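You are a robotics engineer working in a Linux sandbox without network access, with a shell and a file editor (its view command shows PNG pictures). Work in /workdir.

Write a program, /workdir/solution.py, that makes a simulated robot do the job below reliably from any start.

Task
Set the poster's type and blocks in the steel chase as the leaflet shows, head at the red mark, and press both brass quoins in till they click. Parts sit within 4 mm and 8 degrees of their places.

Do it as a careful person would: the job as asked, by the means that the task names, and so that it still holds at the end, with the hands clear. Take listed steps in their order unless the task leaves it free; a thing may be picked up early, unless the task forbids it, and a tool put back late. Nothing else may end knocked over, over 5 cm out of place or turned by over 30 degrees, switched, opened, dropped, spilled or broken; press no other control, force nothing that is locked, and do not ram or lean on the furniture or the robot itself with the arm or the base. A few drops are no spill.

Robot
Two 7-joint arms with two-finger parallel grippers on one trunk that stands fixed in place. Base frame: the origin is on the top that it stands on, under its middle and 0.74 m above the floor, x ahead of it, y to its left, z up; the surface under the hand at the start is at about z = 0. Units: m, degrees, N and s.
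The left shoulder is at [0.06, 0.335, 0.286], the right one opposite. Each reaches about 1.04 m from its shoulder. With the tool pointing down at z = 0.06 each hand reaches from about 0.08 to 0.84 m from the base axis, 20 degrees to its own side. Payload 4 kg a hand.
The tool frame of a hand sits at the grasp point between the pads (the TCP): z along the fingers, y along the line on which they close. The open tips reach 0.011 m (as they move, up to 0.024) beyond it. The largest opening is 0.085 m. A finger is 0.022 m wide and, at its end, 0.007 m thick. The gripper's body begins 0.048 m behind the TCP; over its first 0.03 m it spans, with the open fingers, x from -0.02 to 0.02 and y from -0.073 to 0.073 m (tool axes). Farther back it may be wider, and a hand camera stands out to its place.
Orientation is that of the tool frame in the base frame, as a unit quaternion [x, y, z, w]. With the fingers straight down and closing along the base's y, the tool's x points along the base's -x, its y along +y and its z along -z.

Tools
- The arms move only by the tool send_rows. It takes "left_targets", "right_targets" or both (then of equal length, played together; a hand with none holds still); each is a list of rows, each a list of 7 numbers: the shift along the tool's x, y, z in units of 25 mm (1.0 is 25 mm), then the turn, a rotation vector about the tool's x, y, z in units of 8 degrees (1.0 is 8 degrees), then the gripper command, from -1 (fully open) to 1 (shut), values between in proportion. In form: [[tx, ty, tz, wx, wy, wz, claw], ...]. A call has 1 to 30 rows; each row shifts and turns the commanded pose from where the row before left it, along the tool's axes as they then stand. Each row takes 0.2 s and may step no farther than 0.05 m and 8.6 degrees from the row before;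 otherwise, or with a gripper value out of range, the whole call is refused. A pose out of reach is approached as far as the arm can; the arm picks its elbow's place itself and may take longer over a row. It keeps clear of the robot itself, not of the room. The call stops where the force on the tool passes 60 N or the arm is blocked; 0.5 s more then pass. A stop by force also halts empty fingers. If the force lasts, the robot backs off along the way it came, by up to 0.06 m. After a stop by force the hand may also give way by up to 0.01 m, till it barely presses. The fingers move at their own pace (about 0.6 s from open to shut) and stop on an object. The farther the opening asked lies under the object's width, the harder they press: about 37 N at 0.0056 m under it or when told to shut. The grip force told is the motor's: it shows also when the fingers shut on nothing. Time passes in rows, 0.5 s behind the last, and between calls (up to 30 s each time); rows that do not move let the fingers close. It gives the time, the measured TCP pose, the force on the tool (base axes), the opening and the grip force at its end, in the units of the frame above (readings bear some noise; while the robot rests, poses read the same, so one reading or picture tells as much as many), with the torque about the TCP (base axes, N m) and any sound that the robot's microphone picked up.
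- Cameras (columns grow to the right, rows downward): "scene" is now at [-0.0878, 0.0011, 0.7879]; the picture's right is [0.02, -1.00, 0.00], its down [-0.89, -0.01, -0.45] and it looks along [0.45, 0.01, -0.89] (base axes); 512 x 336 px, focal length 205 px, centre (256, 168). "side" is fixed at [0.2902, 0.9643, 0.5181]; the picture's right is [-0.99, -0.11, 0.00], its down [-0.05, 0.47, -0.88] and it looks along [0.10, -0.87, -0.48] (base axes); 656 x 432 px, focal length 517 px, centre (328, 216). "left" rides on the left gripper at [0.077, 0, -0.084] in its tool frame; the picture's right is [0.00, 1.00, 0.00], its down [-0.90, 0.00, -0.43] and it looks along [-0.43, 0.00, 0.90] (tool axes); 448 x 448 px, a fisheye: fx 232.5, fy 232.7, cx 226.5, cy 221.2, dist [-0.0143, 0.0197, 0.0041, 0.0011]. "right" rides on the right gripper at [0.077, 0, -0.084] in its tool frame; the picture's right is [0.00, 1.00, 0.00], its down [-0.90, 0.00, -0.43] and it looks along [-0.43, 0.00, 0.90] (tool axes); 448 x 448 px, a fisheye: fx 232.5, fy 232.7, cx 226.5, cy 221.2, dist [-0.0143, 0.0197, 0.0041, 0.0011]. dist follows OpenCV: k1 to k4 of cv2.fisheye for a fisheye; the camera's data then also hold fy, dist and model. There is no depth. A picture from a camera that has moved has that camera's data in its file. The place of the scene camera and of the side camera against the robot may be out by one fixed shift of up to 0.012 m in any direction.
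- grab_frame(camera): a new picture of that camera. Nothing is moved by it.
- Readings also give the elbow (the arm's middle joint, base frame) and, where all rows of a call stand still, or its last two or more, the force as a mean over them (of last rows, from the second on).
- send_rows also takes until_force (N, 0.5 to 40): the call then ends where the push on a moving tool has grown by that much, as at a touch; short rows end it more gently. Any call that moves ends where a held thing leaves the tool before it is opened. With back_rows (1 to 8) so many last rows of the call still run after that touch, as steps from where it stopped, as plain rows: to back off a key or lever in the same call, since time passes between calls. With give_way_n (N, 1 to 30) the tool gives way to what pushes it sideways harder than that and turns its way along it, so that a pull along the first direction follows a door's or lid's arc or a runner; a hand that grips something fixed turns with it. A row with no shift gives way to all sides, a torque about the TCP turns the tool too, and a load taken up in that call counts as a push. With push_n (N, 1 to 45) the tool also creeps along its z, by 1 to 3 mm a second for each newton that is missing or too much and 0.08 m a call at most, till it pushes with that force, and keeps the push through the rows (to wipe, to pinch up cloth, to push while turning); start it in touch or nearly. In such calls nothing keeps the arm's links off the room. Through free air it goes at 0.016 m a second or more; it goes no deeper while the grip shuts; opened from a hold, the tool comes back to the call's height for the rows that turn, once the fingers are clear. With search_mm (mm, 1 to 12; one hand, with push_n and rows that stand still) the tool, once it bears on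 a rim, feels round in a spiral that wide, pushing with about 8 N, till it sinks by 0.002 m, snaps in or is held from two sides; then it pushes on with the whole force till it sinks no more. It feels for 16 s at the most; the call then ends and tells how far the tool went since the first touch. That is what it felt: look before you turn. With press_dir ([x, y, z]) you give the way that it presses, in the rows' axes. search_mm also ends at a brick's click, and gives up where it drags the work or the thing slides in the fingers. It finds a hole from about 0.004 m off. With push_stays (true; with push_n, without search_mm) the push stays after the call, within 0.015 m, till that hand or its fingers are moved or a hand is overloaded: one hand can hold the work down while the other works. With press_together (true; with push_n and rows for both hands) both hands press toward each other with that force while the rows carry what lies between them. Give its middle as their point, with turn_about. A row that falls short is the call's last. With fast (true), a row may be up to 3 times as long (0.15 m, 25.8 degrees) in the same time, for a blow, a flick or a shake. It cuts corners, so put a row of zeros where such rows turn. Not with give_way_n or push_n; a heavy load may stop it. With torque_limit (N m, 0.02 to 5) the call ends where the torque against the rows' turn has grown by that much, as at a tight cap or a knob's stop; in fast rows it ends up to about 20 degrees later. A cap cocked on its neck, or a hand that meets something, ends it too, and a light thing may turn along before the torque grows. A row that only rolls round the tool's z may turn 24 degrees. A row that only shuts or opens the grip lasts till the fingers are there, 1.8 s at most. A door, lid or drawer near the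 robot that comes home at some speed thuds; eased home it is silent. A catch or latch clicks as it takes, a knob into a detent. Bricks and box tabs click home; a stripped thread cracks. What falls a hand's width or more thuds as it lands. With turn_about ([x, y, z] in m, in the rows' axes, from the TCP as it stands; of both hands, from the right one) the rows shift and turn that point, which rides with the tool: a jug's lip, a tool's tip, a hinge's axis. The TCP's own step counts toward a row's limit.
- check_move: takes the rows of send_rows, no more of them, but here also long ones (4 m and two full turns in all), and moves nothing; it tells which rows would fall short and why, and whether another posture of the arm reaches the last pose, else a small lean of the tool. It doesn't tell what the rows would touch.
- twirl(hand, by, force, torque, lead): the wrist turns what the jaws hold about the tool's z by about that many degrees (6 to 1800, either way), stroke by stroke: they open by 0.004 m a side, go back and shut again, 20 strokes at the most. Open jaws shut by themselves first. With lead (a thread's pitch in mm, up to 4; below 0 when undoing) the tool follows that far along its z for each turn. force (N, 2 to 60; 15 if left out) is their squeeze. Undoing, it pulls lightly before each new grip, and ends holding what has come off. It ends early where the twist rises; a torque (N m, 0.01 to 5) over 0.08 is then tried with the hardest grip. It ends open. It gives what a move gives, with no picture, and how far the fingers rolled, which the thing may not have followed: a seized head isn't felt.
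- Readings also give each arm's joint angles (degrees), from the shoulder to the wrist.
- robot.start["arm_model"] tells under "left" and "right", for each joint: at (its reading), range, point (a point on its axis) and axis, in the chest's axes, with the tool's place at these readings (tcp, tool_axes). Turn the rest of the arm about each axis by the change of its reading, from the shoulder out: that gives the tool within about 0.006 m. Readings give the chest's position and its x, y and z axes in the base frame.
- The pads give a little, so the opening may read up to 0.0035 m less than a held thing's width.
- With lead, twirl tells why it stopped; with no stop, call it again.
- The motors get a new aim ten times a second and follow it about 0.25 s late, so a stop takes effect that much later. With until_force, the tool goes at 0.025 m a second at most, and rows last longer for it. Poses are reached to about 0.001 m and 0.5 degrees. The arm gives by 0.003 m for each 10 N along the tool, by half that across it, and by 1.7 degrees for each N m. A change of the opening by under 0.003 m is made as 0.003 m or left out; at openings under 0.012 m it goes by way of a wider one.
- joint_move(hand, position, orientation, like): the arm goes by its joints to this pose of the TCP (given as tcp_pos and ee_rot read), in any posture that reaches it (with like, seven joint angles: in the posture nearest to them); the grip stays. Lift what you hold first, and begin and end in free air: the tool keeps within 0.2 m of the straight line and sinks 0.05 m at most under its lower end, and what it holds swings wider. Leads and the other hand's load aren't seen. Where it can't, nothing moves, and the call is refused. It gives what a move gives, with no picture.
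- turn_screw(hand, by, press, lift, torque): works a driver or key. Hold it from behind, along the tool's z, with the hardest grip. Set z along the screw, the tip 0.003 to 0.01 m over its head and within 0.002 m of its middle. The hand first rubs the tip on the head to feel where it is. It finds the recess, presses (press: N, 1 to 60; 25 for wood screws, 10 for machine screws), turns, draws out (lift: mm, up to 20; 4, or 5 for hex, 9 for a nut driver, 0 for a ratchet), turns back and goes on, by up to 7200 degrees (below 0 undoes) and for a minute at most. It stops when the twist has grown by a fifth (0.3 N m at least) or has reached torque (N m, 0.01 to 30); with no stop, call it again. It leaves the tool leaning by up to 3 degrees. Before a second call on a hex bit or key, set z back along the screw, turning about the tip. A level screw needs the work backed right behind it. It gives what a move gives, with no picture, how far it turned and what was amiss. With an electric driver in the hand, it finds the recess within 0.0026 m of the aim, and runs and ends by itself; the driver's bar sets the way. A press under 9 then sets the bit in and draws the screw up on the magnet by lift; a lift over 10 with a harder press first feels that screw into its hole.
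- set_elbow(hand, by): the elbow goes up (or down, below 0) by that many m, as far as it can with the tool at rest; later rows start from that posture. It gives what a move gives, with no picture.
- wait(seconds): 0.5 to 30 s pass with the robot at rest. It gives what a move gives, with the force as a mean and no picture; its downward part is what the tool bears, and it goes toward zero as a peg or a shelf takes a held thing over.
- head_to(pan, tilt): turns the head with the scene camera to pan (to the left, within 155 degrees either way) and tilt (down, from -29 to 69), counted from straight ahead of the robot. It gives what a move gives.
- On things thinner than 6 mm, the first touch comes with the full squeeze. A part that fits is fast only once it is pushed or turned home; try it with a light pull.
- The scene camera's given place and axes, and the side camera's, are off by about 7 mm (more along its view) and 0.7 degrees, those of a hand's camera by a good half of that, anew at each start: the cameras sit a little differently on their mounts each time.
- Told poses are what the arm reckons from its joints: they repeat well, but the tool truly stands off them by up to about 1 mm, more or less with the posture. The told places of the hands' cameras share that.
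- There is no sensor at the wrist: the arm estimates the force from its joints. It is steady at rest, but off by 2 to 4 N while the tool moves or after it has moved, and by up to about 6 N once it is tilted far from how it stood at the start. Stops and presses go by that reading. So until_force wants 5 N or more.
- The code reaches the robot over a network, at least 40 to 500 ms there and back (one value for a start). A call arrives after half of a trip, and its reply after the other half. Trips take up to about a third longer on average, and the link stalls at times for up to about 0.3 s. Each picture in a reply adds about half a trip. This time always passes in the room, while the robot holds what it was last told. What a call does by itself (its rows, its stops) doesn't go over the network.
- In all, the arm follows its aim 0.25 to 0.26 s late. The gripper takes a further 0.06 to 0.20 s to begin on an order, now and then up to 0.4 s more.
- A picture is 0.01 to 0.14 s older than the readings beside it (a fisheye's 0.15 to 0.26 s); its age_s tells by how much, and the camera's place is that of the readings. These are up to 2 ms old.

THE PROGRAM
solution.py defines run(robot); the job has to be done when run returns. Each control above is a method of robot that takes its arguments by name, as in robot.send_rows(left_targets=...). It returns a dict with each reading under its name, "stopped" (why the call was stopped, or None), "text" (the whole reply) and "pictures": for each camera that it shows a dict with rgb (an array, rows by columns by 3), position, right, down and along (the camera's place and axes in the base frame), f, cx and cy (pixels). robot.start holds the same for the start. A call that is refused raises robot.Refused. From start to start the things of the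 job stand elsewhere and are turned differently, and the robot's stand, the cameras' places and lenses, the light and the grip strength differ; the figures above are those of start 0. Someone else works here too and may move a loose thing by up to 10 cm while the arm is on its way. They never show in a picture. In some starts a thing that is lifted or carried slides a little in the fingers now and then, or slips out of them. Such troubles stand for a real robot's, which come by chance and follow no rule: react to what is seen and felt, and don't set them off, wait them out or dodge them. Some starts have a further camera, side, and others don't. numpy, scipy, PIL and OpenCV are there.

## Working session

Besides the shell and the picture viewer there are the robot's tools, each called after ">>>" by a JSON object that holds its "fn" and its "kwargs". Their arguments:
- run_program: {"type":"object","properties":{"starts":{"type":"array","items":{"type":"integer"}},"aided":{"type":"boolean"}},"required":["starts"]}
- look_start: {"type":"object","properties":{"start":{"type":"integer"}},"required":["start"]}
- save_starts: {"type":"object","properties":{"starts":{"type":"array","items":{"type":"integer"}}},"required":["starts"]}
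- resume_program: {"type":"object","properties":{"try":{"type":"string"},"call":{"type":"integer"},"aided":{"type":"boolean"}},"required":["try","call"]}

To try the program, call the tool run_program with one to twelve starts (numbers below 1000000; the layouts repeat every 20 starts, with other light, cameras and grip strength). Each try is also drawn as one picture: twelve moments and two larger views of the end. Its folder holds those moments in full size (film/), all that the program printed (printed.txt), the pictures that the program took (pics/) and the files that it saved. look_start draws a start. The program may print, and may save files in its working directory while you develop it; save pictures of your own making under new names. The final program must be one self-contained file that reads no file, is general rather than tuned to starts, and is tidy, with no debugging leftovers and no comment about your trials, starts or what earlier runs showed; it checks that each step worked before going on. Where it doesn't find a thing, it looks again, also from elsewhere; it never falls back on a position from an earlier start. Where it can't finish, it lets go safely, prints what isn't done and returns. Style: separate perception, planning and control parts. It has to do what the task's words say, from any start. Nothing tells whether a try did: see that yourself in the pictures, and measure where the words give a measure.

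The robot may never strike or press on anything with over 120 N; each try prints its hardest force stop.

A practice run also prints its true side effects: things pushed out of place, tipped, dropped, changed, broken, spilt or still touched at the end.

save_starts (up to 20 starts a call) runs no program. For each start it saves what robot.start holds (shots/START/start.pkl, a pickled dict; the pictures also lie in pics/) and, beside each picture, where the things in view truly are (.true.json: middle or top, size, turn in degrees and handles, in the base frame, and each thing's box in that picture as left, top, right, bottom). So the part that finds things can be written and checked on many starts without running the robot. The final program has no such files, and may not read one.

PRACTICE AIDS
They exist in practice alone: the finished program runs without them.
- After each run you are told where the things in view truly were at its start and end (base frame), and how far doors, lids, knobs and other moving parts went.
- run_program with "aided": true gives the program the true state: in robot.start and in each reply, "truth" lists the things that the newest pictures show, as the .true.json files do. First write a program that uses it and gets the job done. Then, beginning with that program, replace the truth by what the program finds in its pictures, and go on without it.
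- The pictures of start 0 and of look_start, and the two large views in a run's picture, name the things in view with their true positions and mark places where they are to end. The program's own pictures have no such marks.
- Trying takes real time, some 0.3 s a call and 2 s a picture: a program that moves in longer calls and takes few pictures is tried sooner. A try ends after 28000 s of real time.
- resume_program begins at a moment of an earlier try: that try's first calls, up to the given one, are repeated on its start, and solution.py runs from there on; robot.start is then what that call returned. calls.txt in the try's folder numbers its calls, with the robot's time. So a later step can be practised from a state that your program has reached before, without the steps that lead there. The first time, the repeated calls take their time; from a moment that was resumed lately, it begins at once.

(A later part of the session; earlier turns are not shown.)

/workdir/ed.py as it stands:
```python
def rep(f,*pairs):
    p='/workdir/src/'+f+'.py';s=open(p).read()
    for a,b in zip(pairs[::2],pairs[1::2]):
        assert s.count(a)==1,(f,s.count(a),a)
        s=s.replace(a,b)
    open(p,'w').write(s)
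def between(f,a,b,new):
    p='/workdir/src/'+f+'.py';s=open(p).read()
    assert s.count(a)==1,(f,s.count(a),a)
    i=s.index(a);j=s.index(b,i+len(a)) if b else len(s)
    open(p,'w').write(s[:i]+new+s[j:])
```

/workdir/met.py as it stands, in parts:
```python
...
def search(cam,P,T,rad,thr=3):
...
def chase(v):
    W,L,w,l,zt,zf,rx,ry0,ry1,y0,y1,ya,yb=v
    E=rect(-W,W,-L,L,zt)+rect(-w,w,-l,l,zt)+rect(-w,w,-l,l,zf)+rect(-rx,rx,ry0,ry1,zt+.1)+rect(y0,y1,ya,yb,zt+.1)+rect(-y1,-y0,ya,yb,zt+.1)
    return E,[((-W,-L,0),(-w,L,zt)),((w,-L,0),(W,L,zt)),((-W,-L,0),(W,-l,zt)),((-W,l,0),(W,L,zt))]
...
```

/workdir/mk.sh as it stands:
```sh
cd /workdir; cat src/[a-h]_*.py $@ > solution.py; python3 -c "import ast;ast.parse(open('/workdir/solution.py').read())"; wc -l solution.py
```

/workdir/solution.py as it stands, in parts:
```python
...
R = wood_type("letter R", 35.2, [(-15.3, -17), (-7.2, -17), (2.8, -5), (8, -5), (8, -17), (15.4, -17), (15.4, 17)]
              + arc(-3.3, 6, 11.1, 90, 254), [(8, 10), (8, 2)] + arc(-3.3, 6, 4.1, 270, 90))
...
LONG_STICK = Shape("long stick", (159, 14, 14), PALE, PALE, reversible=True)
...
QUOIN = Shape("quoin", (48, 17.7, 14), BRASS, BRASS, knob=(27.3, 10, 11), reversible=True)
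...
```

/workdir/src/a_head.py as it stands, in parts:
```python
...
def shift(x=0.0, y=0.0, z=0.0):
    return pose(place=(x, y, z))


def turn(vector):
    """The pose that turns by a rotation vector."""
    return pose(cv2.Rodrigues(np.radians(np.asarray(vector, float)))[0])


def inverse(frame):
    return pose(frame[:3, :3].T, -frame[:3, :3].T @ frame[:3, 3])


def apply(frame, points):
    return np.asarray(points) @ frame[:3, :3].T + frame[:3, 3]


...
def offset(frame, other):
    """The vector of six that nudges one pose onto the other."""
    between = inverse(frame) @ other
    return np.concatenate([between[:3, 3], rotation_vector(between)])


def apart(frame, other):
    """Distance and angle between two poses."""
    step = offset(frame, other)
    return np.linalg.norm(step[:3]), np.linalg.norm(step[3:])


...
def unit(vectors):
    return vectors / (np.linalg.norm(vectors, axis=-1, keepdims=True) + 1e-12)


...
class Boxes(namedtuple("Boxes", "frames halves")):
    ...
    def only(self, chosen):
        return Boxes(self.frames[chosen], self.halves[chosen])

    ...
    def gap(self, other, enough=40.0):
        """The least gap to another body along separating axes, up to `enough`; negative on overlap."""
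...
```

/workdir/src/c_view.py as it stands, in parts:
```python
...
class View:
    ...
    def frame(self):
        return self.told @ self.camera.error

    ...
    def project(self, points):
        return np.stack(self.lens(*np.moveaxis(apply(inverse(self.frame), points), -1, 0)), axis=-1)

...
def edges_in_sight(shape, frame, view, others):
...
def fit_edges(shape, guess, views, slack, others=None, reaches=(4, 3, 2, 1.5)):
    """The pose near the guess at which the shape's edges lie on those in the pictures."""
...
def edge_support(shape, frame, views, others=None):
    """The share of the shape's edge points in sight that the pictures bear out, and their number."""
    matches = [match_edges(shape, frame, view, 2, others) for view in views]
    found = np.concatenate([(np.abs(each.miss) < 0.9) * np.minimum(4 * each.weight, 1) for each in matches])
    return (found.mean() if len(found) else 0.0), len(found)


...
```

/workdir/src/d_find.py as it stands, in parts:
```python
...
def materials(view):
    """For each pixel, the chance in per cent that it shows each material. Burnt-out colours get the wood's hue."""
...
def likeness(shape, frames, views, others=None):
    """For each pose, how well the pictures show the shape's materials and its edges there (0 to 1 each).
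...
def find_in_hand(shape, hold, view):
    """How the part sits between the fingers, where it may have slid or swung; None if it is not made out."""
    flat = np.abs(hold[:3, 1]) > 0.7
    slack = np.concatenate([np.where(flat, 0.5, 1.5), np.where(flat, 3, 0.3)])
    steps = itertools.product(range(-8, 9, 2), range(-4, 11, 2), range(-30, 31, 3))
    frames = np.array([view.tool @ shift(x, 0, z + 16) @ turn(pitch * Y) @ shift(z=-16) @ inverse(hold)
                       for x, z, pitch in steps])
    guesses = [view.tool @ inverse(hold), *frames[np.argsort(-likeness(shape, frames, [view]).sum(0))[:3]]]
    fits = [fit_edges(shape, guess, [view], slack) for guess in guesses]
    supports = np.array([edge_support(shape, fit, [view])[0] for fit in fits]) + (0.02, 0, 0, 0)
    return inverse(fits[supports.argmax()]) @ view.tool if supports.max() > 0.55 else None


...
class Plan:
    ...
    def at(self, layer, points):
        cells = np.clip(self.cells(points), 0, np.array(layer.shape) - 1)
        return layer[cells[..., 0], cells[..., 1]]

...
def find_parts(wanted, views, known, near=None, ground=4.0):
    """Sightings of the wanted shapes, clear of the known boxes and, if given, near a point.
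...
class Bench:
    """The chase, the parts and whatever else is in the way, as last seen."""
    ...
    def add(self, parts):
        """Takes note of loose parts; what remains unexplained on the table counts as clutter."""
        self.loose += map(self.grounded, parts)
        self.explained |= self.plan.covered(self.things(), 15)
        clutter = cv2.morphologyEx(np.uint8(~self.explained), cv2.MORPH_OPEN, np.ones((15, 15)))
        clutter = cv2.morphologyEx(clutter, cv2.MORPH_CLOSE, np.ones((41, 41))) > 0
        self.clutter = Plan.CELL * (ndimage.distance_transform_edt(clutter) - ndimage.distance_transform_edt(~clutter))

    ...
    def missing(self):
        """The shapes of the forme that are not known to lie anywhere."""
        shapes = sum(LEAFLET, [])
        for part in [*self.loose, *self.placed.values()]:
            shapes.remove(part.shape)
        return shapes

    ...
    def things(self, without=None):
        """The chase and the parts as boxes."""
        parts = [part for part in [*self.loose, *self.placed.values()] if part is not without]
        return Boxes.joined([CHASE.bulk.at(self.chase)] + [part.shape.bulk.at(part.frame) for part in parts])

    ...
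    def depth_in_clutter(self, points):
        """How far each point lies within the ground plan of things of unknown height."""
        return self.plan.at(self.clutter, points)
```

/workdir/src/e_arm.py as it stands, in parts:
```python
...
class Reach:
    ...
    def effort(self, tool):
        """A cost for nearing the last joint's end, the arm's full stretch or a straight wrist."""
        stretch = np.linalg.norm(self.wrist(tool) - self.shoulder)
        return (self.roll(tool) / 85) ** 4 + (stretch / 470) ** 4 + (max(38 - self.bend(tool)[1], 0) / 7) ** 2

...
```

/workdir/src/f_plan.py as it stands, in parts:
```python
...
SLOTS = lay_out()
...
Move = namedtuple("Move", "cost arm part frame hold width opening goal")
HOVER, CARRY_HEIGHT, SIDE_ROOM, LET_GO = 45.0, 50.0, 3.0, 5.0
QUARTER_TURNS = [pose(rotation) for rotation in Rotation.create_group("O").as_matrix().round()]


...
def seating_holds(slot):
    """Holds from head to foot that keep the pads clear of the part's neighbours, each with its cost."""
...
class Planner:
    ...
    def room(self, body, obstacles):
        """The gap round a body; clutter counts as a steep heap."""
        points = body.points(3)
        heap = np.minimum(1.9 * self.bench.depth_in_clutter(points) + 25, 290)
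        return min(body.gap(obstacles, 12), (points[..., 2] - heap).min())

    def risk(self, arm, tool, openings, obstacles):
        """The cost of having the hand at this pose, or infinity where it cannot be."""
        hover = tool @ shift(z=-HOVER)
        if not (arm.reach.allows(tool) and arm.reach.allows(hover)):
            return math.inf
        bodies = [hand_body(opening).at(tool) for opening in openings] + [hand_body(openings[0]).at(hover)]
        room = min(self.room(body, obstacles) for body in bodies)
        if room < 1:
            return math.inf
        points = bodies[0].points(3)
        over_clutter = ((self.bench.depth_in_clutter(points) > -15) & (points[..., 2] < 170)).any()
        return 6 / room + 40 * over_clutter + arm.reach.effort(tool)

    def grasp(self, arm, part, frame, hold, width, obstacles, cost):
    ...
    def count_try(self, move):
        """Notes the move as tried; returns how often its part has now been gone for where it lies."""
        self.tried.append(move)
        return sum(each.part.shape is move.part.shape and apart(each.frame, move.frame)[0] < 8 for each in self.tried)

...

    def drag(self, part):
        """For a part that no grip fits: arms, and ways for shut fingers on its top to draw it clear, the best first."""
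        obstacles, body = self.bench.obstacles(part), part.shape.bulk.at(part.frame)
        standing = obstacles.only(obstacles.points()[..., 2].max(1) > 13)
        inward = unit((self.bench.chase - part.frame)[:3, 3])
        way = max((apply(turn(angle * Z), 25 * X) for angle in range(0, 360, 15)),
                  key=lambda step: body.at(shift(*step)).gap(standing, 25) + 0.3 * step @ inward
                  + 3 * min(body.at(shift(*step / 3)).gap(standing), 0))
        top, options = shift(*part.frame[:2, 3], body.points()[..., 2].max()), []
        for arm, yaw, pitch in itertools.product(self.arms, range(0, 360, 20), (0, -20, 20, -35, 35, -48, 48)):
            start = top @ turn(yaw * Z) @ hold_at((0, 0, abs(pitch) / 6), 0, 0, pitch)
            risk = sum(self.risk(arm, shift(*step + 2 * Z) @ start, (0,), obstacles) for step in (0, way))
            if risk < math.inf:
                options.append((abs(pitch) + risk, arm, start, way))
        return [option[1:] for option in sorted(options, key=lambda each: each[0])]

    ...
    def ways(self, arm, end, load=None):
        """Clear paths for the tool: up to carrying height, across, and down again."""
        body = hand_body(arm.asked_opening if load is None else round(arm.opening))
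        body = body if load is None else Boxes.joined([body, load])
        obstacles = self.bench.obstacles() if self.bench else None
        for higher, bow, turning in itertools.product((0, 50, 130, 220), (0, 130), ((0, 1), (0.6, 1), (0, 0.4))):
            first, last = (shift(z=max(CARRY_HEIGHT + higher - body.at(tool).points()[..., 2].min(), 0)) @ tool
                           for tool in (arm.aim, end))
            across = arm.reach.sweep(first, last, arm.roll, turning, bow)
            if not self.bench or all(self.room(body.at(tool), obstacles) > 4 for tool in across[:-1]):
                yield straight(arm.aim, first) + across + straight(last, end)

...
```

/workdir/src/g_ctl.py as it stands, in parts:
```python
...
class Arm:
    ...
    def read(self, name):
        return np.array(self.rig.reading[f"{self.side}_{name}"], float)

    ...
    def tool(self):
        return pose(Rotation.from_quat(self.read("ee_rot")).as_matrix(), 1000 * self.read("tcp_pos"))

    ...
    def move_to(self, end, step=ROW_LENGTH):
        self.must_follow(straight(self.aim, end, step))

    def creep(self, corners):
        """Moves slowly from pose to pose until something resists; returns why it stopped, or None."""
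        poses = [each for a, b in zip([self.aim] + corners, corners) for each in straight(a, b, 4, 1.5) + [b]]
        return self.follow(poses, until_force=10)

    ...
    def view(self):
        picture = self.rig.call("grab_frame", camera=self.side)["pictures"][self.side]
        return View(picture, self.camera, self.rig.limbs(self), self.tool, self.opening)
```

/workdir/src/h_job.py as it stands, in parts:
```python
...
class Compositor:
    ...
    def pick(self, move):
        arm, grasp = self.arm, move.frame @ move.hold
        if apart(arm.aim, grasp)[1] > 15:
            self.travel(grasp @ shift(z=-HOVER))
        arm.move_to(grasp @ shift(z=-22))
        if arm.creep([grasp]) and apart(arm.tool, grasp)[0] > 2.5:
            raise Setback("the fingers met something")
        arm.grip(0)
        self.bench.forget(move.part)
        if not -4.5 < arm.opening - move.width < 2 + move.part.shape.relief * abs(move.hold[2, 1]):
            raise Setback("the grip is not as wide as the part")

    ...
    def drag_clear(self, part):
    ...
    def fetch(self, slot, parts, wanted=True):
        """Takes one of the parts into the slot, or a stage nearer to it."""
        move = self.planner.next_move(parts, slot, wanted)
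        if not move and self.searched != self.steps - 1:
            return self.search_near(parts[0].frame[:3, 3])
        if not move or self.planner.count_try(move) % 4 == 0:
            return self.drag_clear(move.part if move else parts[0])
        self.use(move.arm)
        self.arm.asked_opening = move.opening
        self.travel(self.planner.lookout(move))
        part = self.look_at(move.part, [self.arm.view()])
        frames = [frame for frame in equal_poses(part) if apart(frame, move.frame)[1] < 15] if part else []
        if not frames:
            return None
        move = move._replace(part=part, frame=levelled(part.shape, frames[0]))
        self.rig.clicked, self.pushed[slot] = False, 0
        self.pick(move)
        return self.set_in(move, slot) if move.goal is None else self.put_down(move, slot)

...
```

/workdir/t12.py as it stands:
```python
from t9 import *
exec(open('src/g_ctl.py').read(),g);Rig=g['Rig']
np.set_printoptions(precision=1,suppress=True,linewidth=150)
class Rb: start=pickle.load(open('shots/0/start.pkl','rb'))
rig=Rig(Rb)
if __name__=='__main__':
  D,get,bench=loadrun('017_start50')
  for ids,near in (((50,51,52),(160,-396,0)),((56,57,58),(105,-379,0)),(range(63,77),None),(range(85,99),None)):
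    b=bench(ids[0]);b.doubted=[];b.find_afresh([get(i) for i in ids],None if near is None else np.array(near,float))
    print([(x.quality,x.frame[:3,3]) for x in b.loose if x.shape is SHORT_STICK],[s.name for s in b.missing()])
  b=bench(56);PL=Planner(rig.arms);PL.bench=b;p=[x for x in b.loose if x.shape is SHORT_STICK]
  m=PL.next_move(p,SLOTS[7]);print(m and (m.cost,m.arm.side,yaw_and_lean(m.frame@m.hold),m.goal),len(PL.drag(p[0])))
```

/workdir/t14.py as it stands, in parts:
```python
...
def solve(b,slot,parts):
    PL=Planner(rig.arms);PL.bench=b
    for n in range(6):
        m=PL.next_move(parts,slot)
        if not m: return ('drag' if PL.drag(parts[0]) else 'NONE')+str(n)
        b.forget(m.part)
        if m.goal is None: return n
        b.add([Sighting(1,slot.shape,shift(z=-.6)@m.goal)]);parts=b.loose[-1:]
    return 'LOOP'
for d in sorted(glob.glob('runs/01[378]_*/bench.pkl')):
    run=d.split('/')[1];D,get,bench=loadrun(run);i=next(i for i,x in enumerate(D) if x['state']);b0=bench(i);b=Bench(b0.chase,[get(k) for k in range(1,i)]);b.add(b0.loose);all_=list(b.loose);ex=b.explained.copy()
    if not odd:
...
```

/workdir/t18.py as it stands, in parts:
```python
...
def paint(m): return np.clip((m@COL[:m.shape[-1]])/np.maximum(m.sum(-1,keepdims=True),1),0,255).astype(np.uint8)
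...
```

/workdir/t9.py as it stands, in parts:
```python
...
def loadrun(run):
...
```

View /workdir/v/a.png

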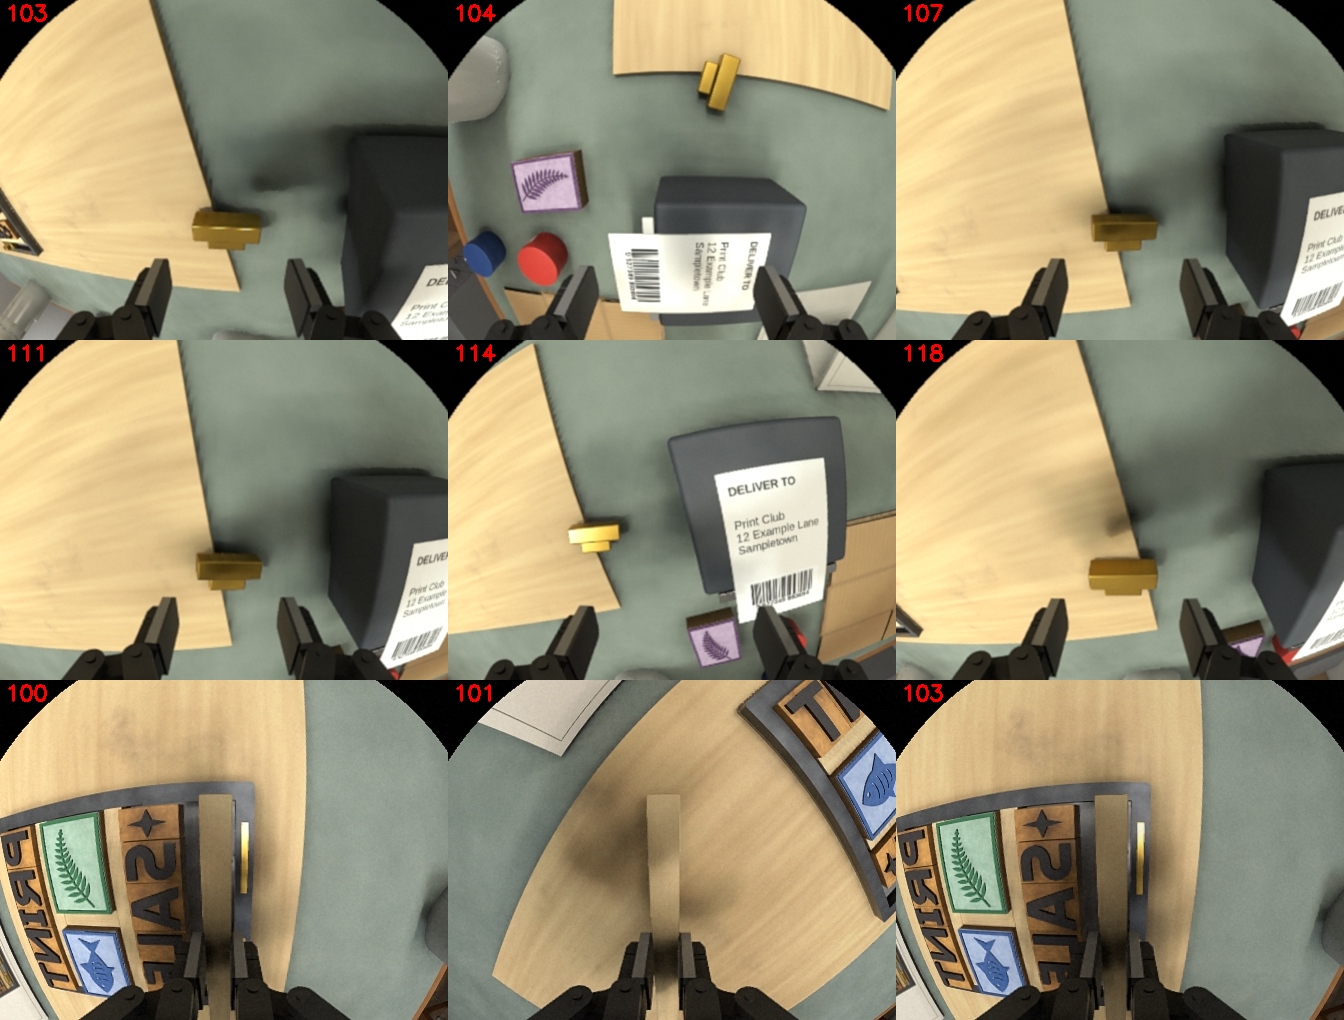

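```bash
cd /workdir && cat > t20.py <<'EOF'
from t18 import *
ims=[]
for run in ('022_start83','020_start68','022_start81'):
    D,get,bench=loadrun(run);i=next(i for i,x in enumerate(D) if x['state']);b0=bench(i);V=[get(k) for k in range(1,i)]
    b=Bench(b0.chase,V);b.add(b0.loose)
    im=paint(b.plan.materials[...,:8]);im[np.abs(b.clutter)<2.1]=(255,0,0);im[np.abs(b.clutter-30)<1.1]=(255,255,0)
    ims.append(cv2.resize(im[30:330,0:260][::-1,::-1],None,fx=1.7,fy=1.7))
    if '83' in run:
        v,w=get(114),get(104)
        from scipy.optimize import least_squares
        for a,c in (((668-448,437-340),(806-448,205)),((705-448,591-340),(656-448,205))):
            r=least_squares(lambda p:np.r_[v.project(p)-a,w.project(p)-c],[300,-450,90.]);print(r.x,r.fun,b.depth_in_clutter(r.x))
cv2.imwrite('v/a.png',np.hstack(ims)[...,::-1])
D,get,bench=loadrun('022_start82')
for i in (100,101,103):
    v=get(i);hold=list(seating_holds(SLOTS[16]))[0][1]
    f=fit_edges(LONG_STICK,v.tool@inverse(hold),[v],(1.5,.5,1.5,.3,3,.3));r=find_in_hand(LONG_STICK,hold,v)
    print(i,edge_support(LONG_STICK,f,[v]),offset(v.tool@inverse(hold),f),edge_support(LONG_STICK,v.tool@inverse(r),[v]),offset(inverse(hold),inverse(r)))
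EOF
python3 t20.py; grep -h -A4 "PICK.*stick" runs/02[02]*/log.txt | grep inhand | sed 's/.*(//' | tr -d '[](),' | awk '{if ($2*$2+$4*$4>6) print}' | tr '\n' ';';  grep -h -A4 "PICK.*stick" runs/02[02]*/log.txt | grep -c inhand; awk '$1>=395 && $1<=425' runs/022_start83/log.txt | cut -c1-120
```

```text
[ 369.89 -456.95   70.62] [ 0.29  0.1   0.26 -0.3 ] -2.0
[ 262.07 -456.85   71.13] [ 1.93  0.87  0.93 -1.64] 2.0
100 (np.float32(0.79150975), 108) [ 0.01 -0.01  1.85 -0.    3.61 -0.51] (np.float32(0.9270833), 96) [ 5.61  0.35  5.1  -0.02  1.64 -0.25]
101 (np.float32(0.9327731), 119) [ 0.22 -0.03 -0.95  0.   -1.49  0.24] (np.float32(0.9327731), 119) [ 0.22 -0.03 -0.95  0.   -1.49  0.24]
103 (np.float32(0.8240741), 108) [-0.03  0.07  1.34 -0.01  3.25 -0.44] (np.float32(0.9479167), 96) [ 5.58  0.42  4.58 -0.02  1.26 -0.18]
0.96 -4.0 -0.2 -1.5 0.0 0.3 -0.1;1.0 7.7 0.1 -3.6 -0.0 2.9 0.0;0.88 -2.5 -0.0 0.0 0.0 -1.4 0.0;0.89 -1.7 0.0 -1.8 -0.1 -2.2 -0.1;0.99 -3.2 -0.0 -0.9 0.2 1.1 0.1;0.97 -3.1 0.1 -4.9 -0.0 -1.4 -0.1;0.95 1.7 0.0 -2.4 0.0 0.2 -0.1;0.97 2.5 -0.2 -2.5 0.1 -1.3 -0.1;0.93 -5.6 -0.3 5.1 0.0 -1.6 -0.2;0.95 -5.6 -0.4 4.6 0.0 -1.3 -0.2;0.98 5.6 0.0 1.2 -0.0 0.8 -0.1;0.92 -0.3 0.6 3.0 -0.0 4.4 -0.2;0.93 4.4 -0.2 -3.9 -0.1 0.5 0.1;0.97 1.4 -0.1 -2.4 -0.1 5.5 0.1;0.97 1.0 -0.1 -2.6 0.1 -1.1 -0.1;76
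397   creep [-0.0, 0.0, 0.4] F [-0.0, -1.0, 0.0]
399   width 0.0 err [0.1, 0.1, 0.1, 0.1, 0.1, -0.1]
402   inhand v 49 (0.98, [5.6, 0.0, 1.2, -0.0, 0.8, -0.1])
402   chase [369.7, 79.8, 10.1] -90.11 0.94 
409   # 237 send_rows stopped in row 16 (right hand): the force on the tool changed by as much as was asked; the command
409   creep [-3.2, 0.7, -5.5] F [-1.0, 0.0, 1.0]
409 CAUGHT # 237 long stick [23.2, 0.6]
411   inhand v 50 (0.89, [-4.2, -0.1, -0.8, 0.0, 4.6, 0.1])
411   chase [369.9, 79.8, 10.1] -90.16 0.96 
417   creep [-1.0, 0.6, 0.0] F [-0.0, -2.0, 1.0]
420   push 0 from [0.6, -22.6, -0.0, -0.0, 0.0, -0.1]
```

View /workdir/v/a.png

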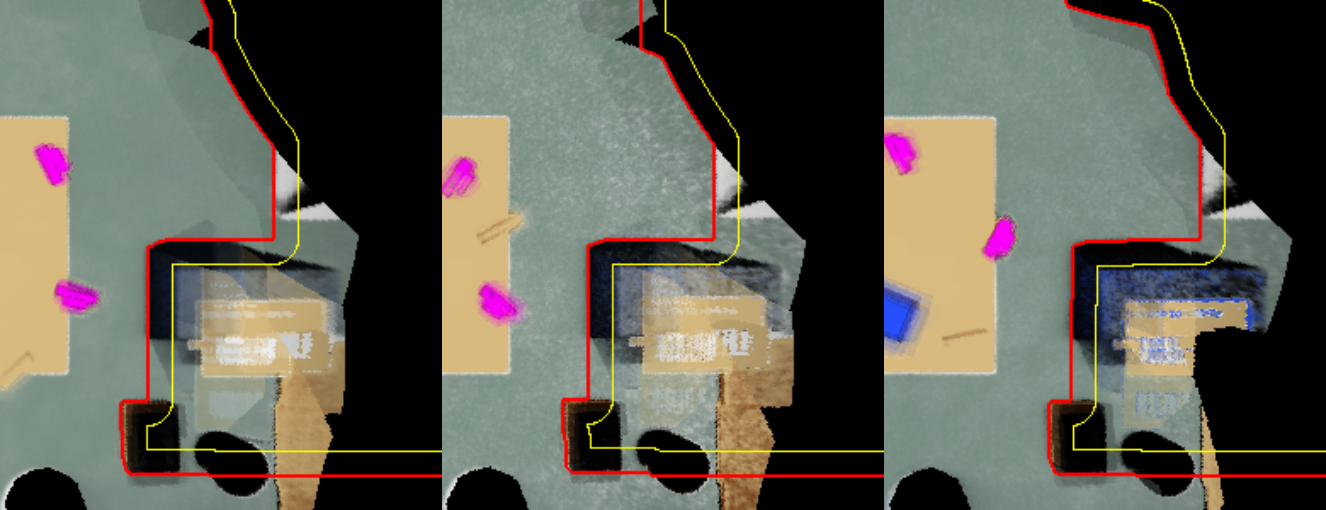

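```bash
cd /workdir && cat > e1.py <<'EOF'
from ed import *
rep('f_plan','''        points = bodies[0].points(3)
        over_clutter = ((self.bench.depth_in_clutter(points) > -15) & (points[..., 2] < 170)).any()
        return 6 / room + 40 * over_clutter + arm.reach.effort(tool)
''','''        return 6 / room + CHANCY * any(map(self.overhangs, bodies)) + arm.reach.effort(tool)
''',
'''    def risk(self, arm, tool, openings, obstacles):''','''    def overhangs(self, body):
        """Whether the body would meet the clutter if that had tall, upright sides."""
        points = body.points(3)
        return ((self.bench.depth_in_clutter(points) > -10) & (points[..., 2] < 125)).any()

    def risk(self, arm, tool, openings, obstacles):''',
'''HOVER, CARRY_HEIGHT, SIDE_ROOM, LET_GO = 45.0, 50.0, 3.0, 5.0
''','''HOVER, CARRY_HEIGHT, SIDE_ROOM, LET_GO = 45.0, 50.0, 3.0, 5.0
CHANCY = 400.0  # The cost of a pose that may or may not be clear of clutter.
''',
'''            if not self.bench or all(self.room(body.at(tool), obstacles) > 4 for tool in across[:-1]):
''','''            passing = (body.at(tool) for tool in across[:-1])
            if not self.bench or all(self.room(each, obstacles) > 4 and not self.overhangs(each) for each in passing):
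''',
'''itertools.product((0, 50, 130, 220), (0, 130)''','''itertools.product((0, 45, 85, 150, 220), (0, 130)''')
between('f_plan','''    def drag(self, part):''','''        top, options = shift''','''    def way_out(self, part):
        """The short, level shift that takes the part toward the open without running into anything."""
        obstacles, body, middle = self.bench.obstacles(part), part.shape.bulk.at(part.frame), part.frame[:3, 3]
        standing = obstacles.only(obstacles.points()[..., 2].max(1) > 13)

        def gain(step):
            inward = step @ unit(self.bench.chase[:3, 3] - middle) - max(self.bench.depth_in_clutter(middle + step), -130)
            bump = min(body.at(shift(*step / 3)).gap(standing), 0)
            return body.at(shift(*step)).gap(standing, 25) + 0.3 * inward + 3 * bump

        return max((apply(turn(angle * Z), 25 * X) for angle in range(0, 360, 15)), key=gain)

    def drag(self, part):
        """For a part that no grip fits: arms, and ways for shut fingers on its top to draw it clear, the best first."""
        obstacles, body, way = self.bench.obstacles(part), part.shape.bulk.at(part.frame), self.way_out(part)
''')
rep('f_plan','''            inward = step @ unit(self.bench.chase[:3, 3] - middle) - max(self.bench.depth_in_clutter(middle + step), -130)
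            bump = min(body.at(shift(*step / 3)).gap(standing), 0)
            return body.at(shift(*step)).gap(standing, 25) + 0.3 * inward + 3 * bump
''','''            inward = step @ unit(self.bench.chase[:3, 3] - middle)
            off_clutter = min(-self.bench.depth_in_clutter(middle + step), 130)
            bump = min(body.at(shift(*step / 3)).gap(standing), 0)
            return body.at(shift(*step)).gap(standing, 25) + 0.3 * (inward + off_clutter) + 3 * bump
''')
rep('h_job','''        if not move or self.planner.count_try(move) % 4 == 0:
            return self.drag_clear(move.part if move else parts[0])
''','''        tries = self.planner.count_try(move) if move else 0
        if tries % 4 == 0 or (tries == 1 and move.cost > CHANCY):
            return self.drag_clear(move.part if move else parts[0])
''',
'''        arm.move_to(grasp @ shift(z=-22))
        if arm.creep([grasp]) and''','''        if arm.creep([grasp @ shift(z=-22), grasp]) and''')
rep('d_find','''    steps = itertools.product(range(-8, 9, 2), range(-4, 11, 2), range(-30, 31, 3))
''','''    steps = np.array(list(itertools.product(range(-8, 9, 2), range(-4, 11, 2), range(-36, 37, 3))))
''',
'''    guesses = [view.tool @ inverse(hold), *frames[np.argsort(-likeness(shape, frames, [view]).sum(0))[:3]]]
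    fits = [fit_edges(shape, guess, [view], slack) for guess in guesses]
    supports = np.array([edge_support(shape, fit, [view])[0] for fit in fits]) + (0.02, 0, 0, 0)
    return inverse(fits[supports.argmax()]) @ view.tool if supports.max() > 0.55 else None
''','''    slight = (np.abs(steps[:, :2]).sum(1) <= 2) & (steps[:, 2] == 0)
    guesses = [*frames[slight], *frames[np.argsort(-likeness(shape, frames, [view]).sum(0))[:3]]]
    fits = [fit_edges(shape, guess, [view], slack) for guess in guesses]
    supports = np.array([edge_support(shape, fit, [view])[0] - 0.006 * apart(fit @ hold, view.tool)[0] for fit in fits])
    return inverse(fits[supports.argmax()]) @ view.tool if supports.max() > 0.53 else None
''')
EOF
cat > t20.py <<'EOF'
from t18 import *
import re
res=[];t=0
for d in sorted(glob.glob('runs/02[02]_*/bench.pkl')):
    run=d.split('/')[1];D,get,bench=loadrun(run);L_=open(f'runs/{run}/log.txt').read().split('\n');seated=0;pend=None
    for l in L_:
        if 'SEATED' in l: seated+=1
        if 'PICK' in l: pend=seated if ('goal False' in l and re.search(r'lean [0-2]\.0',l)) else None
        m=re.search(r'inhand v (\d+) \((.*)\)',l)
        if m and pend is not None:
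            s=SLOTS[pend];pend=None;v=get(int(m[1]));old=eval(m[2]);H=[h for c,h,w in seating_holds(s) if c==0];R=[]
            for hold in H:
                t-=time.time();r=find_in_hand(s.shape,hold,v);t+=time.time()
                if r is not None: R.append((edge_support(s.shape,v.tool@inverse(r),[v])[0]-.02*apart(r,hold)[0],offset(inverse(hold),inverse(r))))
            if not R: print(run,m[1],'NONE');continue
            q,o=max(R,key=lambda x:x[0]);res.append((np.linalg.norm(old[1][:3]),np.linalg.norm(o[:3])))
            if max(res[-1])>3.5 and np.abs(np.abs(o)-np.abs(old[1]))[:3].max()>1.5: print(run[4:],m[1],s.shape.name,old,round(q,2),o.round(1))
res=np.array(res);print(len(res),(res>3.5).sum(0),np.median(res,0),t/len(res)/2)
EOF
python3 e1.py; export OMP_NUM_THREADS=1; sed -i "s/01\[378\]_/02[02]_/; s/        b.forget(m.part)/        if m.cost>CHANCY: return ('chancy' if PL.drag(parts[0]) else 'CHANCYNODRAG')+str(n)\n        b.forget(m.part)/" t14.py; python3 t14.py 1 8 > o1.txt 2>&1 & python3 t20.py; wait; cat o1.txt
```

```text
start53 42 long stick (1.0, [7.7, 0.1, -3.6, -0.0, 2.9, 0.0]) 0.95 [-0.9 -0.4  0.   0.   0.5  0.3]
start81 100 quoin (0.91, [5.7, -0.1, -2.1, -0.0, -23.9, 0.0]) 0.86 [-1.1 -0.3 -0.2  0.   1.3  0. ]
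start82 100 long stick (0.93, [-5.6, -0.3, 5.1, 0.0, -1.6, -0.2]) 0.91 [-0.   0.2 -0.2 -0.  -1.1 -0.2]
start83 49 long stick (0.98, [5.6, 0.0, 1.2, -0.0, 0.8, -0.1]) 0.95 [-0.   0.1 -0.1 -0.   1.  -0.1]
261 [15 10] [0.95 0.95] 0.16155697513814174
Traceback (most recent call last):
  File "/workdir/t14.py", line 17, in <module>
    ps=[x for x in b.loose if x.shape is slot.shape];r=solve(b,slot,ps);res['full',r]+=1
                                                       ~~~~~^^^^^^^^^^^
  File "/workdir/t14.py", line 7, in solve
    if not m: return ('drag' if PL.drag(parts[0]) else 'NONE')+str(n)
                                        ~~~~~^^^
IndexError: list index out of range
```

```bash
cd /workdir && grep -A4 "inhand v 42" runs/020_start53/log.txt | cut -c1-110; grep -A7 "inhand v 100" runs/022_start81/log.txt | cut -c1-110; python3 - <<'EOF'
s=open('t14.py').read()
s=s.replace("ps=[x for x in b.loose if x.shape is slot.shape];r=solve","ps=[x for x in b.loose if x.shape is slot.shape];r=solve").replace("b.add(b0.loose);all_","b.add(b0.loose if len(b0.loose)==19 else find_parts(b.missing(),[get(k) for k in range(1,i)],b.things()));all_")
open('t14.py','w').write(s)
EOF
export OMP_NUM_THREADS=1; python3 t14.py 1 10 > o1.txt 2>&1 & python3 t14.py 2 8 odd > o2.txt 2>&1; wait; cat o1.txt o2.txt | cut -c1-250
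```

```text
289   inhand v 42 (1.0, [7.7, 0.1, -3.6, -0.0, 2.9, 0.0])
289   chase [371.1, 29.0, 10.4] -89.9 0.96 
294   creep [0.9, 0.6, -2.9] F [-0.0, 0.0, 5.0]
297   push 0 from [-0.8, -20.8, -0.0, -0.1, 0.0, -0.1]
303   # 219 send_rows stopped in row 13 (right hand): the force on the tool changed by as much as 
846   inhand v 100 (0.91, [5.7, -0.1, -2.1, -0.0, -23.9, 0.0])
846   chase [371.0, 28.6, 10.1] -90.07 0.91 
850   creep [0.2, -0.3, 0.0] F [0.0, 1.0, -0.0]
852   creep [0.3, 0.0, -1.7] F [1.0, 1.0, 5.0]
856   press 32 [282.9, 60.6, 53.4] F [1.0, 1.0, 1.0] False
857   creep [-0.1, -0.1, -0.4] F [0.0, 2.0, -1.0]
858   creep [0.0, -0.6, 0.5] F [1.0, 1.0, -1.0]
862   press 45 [282.4, 61.2, 54.0] F [1.0, 1.0, 0.0] False
start82 drag0 long stick [ 519.4 -265.7   13. ] [ 0. -0.  1.] gap 40 False
start82 drag0 long stick [ 452.  -195.2   13. ] [ 0. -0.  1.] gap 4 False
022_start83 FULL chancy0 quoin [ 313.  -369.7   12.9] [-0.2  1.   0. ]
Counter({('full', 0): 223, 0: 106, ('full', 1): 42, 1: 34, ('full', 2): 19, 2: 8, 'drag0': 2, ('full', 'chancy0'): 1}) 170.07113766670227
start87 drag0 long stick [ 354.  -174.8   28.2] [0. 0. 1.] gap 0 True
Counter({0: 78, 1: 29, 2: 11, 3: 1, 'drag0': 1}) 172.455739736557
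```

```bash
cd /workdir && awk '$1>=862 && $1<=925' runs/022_start81/log.txt | cut -c1-120; cat > t20.py <<'EOF'
from t18 import *
D,get,bench=loadrun('022_start81');ims=[]
for i in (100,101,102):
    v=get(i);hold=list(seating_holds(SLOTS[17]))[0][1];r=find_in_hand(QUOIN,hold,v)
    im=cv2.resize(v.image[200:310,162:288].astype(np.uint8),None,fx=3.5,fy=3.5,interpolation=cv2.INTER_CUBIC)
    if r is not None:
        print(i,offset(inverse(hold),inverse(r)),edge_support(QUOIN,v.tool@inverse(r),[v]))
        for p in (v.project(edges_in_sight(QUOIN,v.tool@inverse(r),v,None)[0])-(162,200)+.5)*3.5: cv2.circle(im,tuple(p.astype(int)),1,(255,0,0),-1)
    ims.append(im)
cv2.imwrite('v/a.png',np.hstack(ims)[...,::-1])
EOF
python3 t20.py
```

```text
862   press 45 [282.4, 61.2, 54.0] F [1.0, 1.0, 0.0] False
863   creep [0.0, -0.1, 0.2] F [0.0, 2.0, -1.0]
865   creep [-0.1, 0.2, -0.2] F [1.0, 2.0, 1.0]
868   press 45 [282.5, 58.5, 53.9] F [1.0, 2.0, 0.0] False
870   creep [0.4, 0.0, -0.2] F [1.0, 2.0, -1.0]
871   creep [-0.1, -0.7, -0.2] F [0.0, 2.0, -0.0]
875   press 45 [282.8, 62.7, 53.4] F [1.0, 2.0, 0.0] False
876   creep [0.1, -0.4, -0.1] F [0.0, 2.0, -1.0]
878   creep [0.0, 0.2, 0.4] F [-0.0, 2.0, 0.0]
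881   press 45 [282.9, 57.3, 53.3] F [0.0, 1.0, -0.0] False
883   creep [-1.0, -0.5, 0.2] F [-0.0, 2.0, -0.0]
884   creep [-0.0, -0.4, -0.4] F [1.0, 1.0, 1.0]
888   press 45 [283.0, 64.2, 53.6] F [1.0, 1.0, 1.0] False
889   creep [-0.2, -0.5, 0.1] F [1.0, 0.0, -2.0]
889 CAUGHT # 600 quoin [0.0, 0.6]
891   inhand v 101 (0.93, [-3.3, 0.1, 3.7, 0.0, 16.8, -0.0])
891   chase [371.3, 29.3, 10.1] -90.16 0.98 
895   creep [0.3, -0.0, 0.4] F [1.0, 1.0, -0.0]
896   creep [-0.4, 0.1, 0.2] F [0.0, 0.0, -2.0]
898   # 607 send_rows  HEARD snap
900   press 32 [282.7, 67.7, 50.6] F [-0.0, -2.0, -0.0] True
902 SEATED # 610 quoin [0.6, -0.8, -0.1, 0.0, -0.0, -0.3] steps 2 cpu 59 MB 514
908   recheck v 102 quoin (0.92, [0.5, -0.1, -0.0, -0.2, -0.9, 0.1])
908 PICK # 613 quoin right cost 64.5 at [379.0, -414.0, 14.0] lean 30.0 roll -41.0 goal [400.0, -232.0, 15.0]
913   creep [0.2, 0.2, -0.5] F [-0.0, 2.0, 1.0]
915   width 0.3 err [0.2, 0.2, -0.6, -0.0, -0.2, -0.1]
918   inhand v 103 (0.57, [0.0, -0.0, -0.0, 0.0, -0.0, 0.1])
922   creep [-0.9, 0.6, -0.2] F [1.0, 2.0, -0.0]
100 [-1.13 -0.34 -0.16  0.04  1.33  0.01] (np.float32(0.87058824), 85)
101 [ 1.4  -0.04 -0.35  0.03 -7.19 -0.01] (np.float32(0.92941177), 85)
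```

View /workdir/v/a.png

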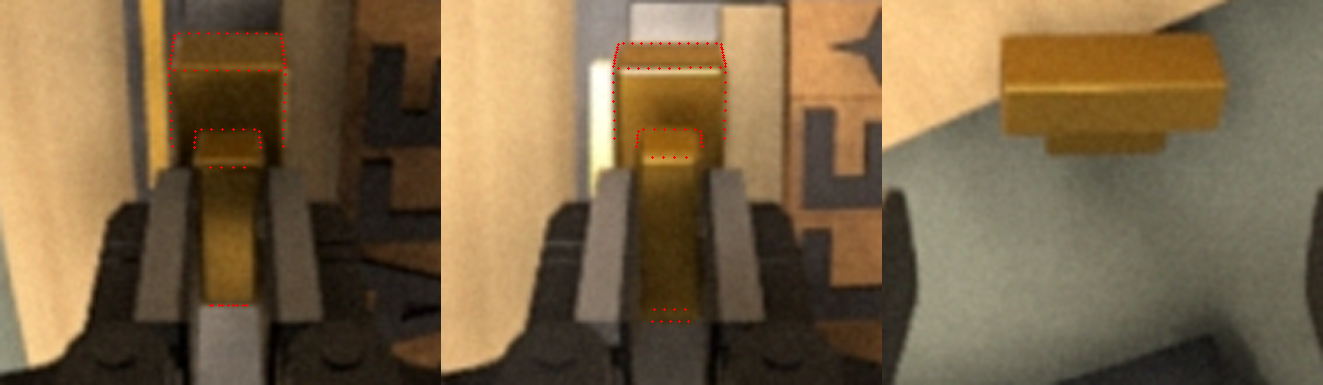

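```bash
cd /workdir && python3 - <<'EOF'
from ed import *
rep('d_find','''    supports = np.array([edge_support(shape, fit, [view])[0] - 0.006 * apart(fit @ hold, view.tool)[0] for fit in fits])
    return inverse(fits[supports.argmax()]) @ view.tool if supports.max() > 0.53 else None
''','''    supports = np.array([edge_support(shape, fit, [view])[0] for fit in fits])
    best = np.argmax(supports - [np.dot(apart(fit, view.tool @ inverse(hold)), (0.007, 0.002)) for fit in fits])
    return inverse(fits[best]) @ view.tool if supports[best] > 0.55 else None
''')
EOF
cat > t20.py <<'EOF'
from t18 import *
import re
res=[];t=0
for d in sorted(glob.glob('runs/02[02]_*/bench.pkl')):
    run=d.split('/')[1];D,get,bench=loadrun(run);L_=open(f'runs/{run}/log.txt').read().split('\n');seated=0;pend=None
    for l in L_:
        if 'SEATED' in l: seated+=1
        if 'PICK' in l: pend=seated if ('goal False' in l and re.search(r'lean [0-2]\.0',l)) else None
        m=re.search(r'inhand v (\d+) \((.*)\)',l)
        if m and pend is not None:
            s=SLOTS[pend];pend=None;v=get(int(m[1]));old=eval(m[2]);H=[h for c,h,w in seating_holds(s) if c==0];R=[]
            for hold in H:
                t-=time.time();r=find_in_hand(s.shape,hold,v);t+=time.time()
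                if r is not None: R.append((edge_support(s.shape,v.tool@inverse(r),[v])[0],offset(inverse(hold),inverse(r))))
            if not R: print(run,m[1],'NONE');continue
            q,o=max(R,key=lambda x:x[0]);res.append((np.linalg.norm(old[1][:3]),np.linalg.norm(o[:3])))
            if max(res[-1])>3.5: print(run[4:],m[1],s.shape.name,old,round(q,2),o.round(1)[[0,2,4]])
EOF
python3 t20.py; sh mk.sh src/z_dev.py; cp -r src bak/src_023; rm -rf runs/00* runs/01[0-6]*/views.pkl
```

```text
start52 30 letter I (0.98, [-0.3, -0.2, -4.3, -0.0, -0.0, 0.1]) 0.98 [-0.3 -4.3 -0. ]
start52 68 star ornament (0.97, [0.5, -0.2, -0.6, -0.0, 1.5, 0.1]) 0.98 [ 4.5 -0.3 -1.4]
start52 88 star ornament (0.96, [-1.1, -0.1, -0.4, -0.1, -0.8, -0.2]) 0.98 [ 6.  -0.6  1. ]
start53 30 letter I (0.9, [-0.7, 0.3, -0.1, -0.1, -1.6, -0.1]) 0.92 [7.3 0.6 1.7]
start53 42 long stick (1.0, [7.7, 0.1, -3.6, -0.0, 2.9, 0.0]) 0.96 [ 0.9  0.  -0.5]
start53 92 star ornament (0.98, [-0.9, 0.4, -0.5, -0.0, -1.3, -0.0]) 0.98 [ 5.8 -0.6  1.3]
start55 87 star ornament (0.99, [-2.0, 0.1, -0.5, -0.0, -1.6, -0.1]) 0.99 [ 6.7 -0.4  1.6]
start55 119 star ornament (0.96, [-1.0, 0.3, -0.1, 0.0, 0.0, -0.0]) 0.98 [ 5.9 -0.2  0.1]
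start55 135 quoin (0.98, [1.5, 0.1, -3.2, 0.0, 2.8, 0.0]) 0.98 [ 1.5 -3.2  2.8]
start58 86 star ornament (1.0, [-1.4, 0.3, -0.4, -0.0, 0.5, -0.1]) 1.0 [ 6.3 -0.4 -0.4]
start58 102 quoin (0.89, [1.4, 0.1, -3.5, 0.1, 2.0, -0.1]) 0.89 [ 0.9 -2.5  2.2]
start59 88 star ornament (0.97, [-1.6, -0.2, 0.6, -0.0, 0.2, -0.0]) 0.98 [ 7.1 -0.3 -0.1]
start60 34 letter I (0.9, [-1.4, 0.4, 0.6, -0.0, -0.5, -0.0]) 0.91 [8.6 0.5 0.5]
start60 44 letter P (0.97, [1.2, 0.6, -4.3, 0.0, 0.5, -0.1]) 0.97 [ 1.1 -4.2  0.5]
start62 56 short stick (0.97, [-3.1, 0.1, -4.9, -0.0, -1.4, -0.1]) 0.94 [-0.7 -1.6 -0.2]
start62 70 star ornament (0.97, [-1.2, 0.4, -0.9, -0.1, -0.7, -0.1]) 0.97 [ 5.7 -0.5  0.7]
start68 67 star ornament (0.94, [-0.7, -0.1, 0.3, 0.1, -2.9, 0.1]) 0.96 [5.6 0.3 3. ]
start68 87 star ornament (0.97, [-1.4, 0.1, -0.4, 0.0, -1.6, -0.0]) 0.99 [ 6.3 -0.5  1.6]
start81 57 short stick (0.97, [2.5, -0.2, -2.5, 0.1, -1.3, -0.1]) 0.97 [ 2.5 -2.5 -1.3]
start81 69 star ornament (0.89, [-0.4, 0.1, -0.5, 0.0, 0.4, 0.1]) 0.91 [ 4.6  0.3 -0.5]
start81 100 quoin (0.91, [5.7, -0.1, -2.1, -0.0, -23.9, 0.0]) 0.87 [-0.7 -0.7  0.9]
start82 68 star ornament (0.98, [0.2, 0.1, -2.9, -0.0, -0.4, -0.0]) 0.98 [ 4.3 -2.4  0.3]
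start82 100 long stick (0.93, [-5.6, -0.3, 5.1, 0.0, -1.6, -0.2]) 0.92 [ 0.  -0.2  1.1]
start82 103 long stick (0.95, [-5.6, -0.4, 4.6, 0.0, -1.3, -0.2]) 0.95 [5.6 4.6 1.3]
start82 115 quoin (0.85, [2.1, -0.1, -5.5, 0.0, 0.9, -0.0]) 0.85 [ 2.1 -5.5  0.9]
start83 49 long stick (0.98, [5.6, 0.0, 1.2, -0.0, 0.8, -0.1]) 0.96 [-0.  -0.1  1. ]
start84 20 letter T (0.97, [-0.7, 0.9, -4.0, 0.0, -0.4, 0.0]) 0.98 [-1.  -4.5 -0.4]
start84 51 short stick (0.93, [4.4, -0.2, -3.9, -0.1, 0.5, 0.1]) 0.93 [ 3.8 -3.2  0.7]
start84 54 short stick (0.78, [1.4, 0.1, -1.7, 0.1, -2.3, -0.1]) 0.91 [ 8.8 -3.3  0.5]
start84 94 star ornament (0.95, [-1.2, 0.6, -1.0, -0.0, -1.0, -0.0]) 0.97 [ 5.8 -0.7  1. ]
start85 102 star ornament (1.0, [-0.8, 0.2, -1.3, -0.0, 0.0, -0.0]) 1.0 [ 6.  -1.9  0.3]
start85 118 quoin (0.84, [1.6, -0.4, -4.2, -0.0, 1.9, 0.0]) 0.84 [ 1.6 -4.2  1.9]
start86 62 star ornament (0.95, [-0.3, 0.4, -3.3, -0.0, -0.2, -0.1]) 0.96 [ 4.6 -2.6  0.2]
start87 92 star ornament (0.91, [-0.9, 0.4, -2.3, -0.0, -1.0, -0.1]) 0.92 [ 5.7 -2.3  1. ]
2148 solution.py
```

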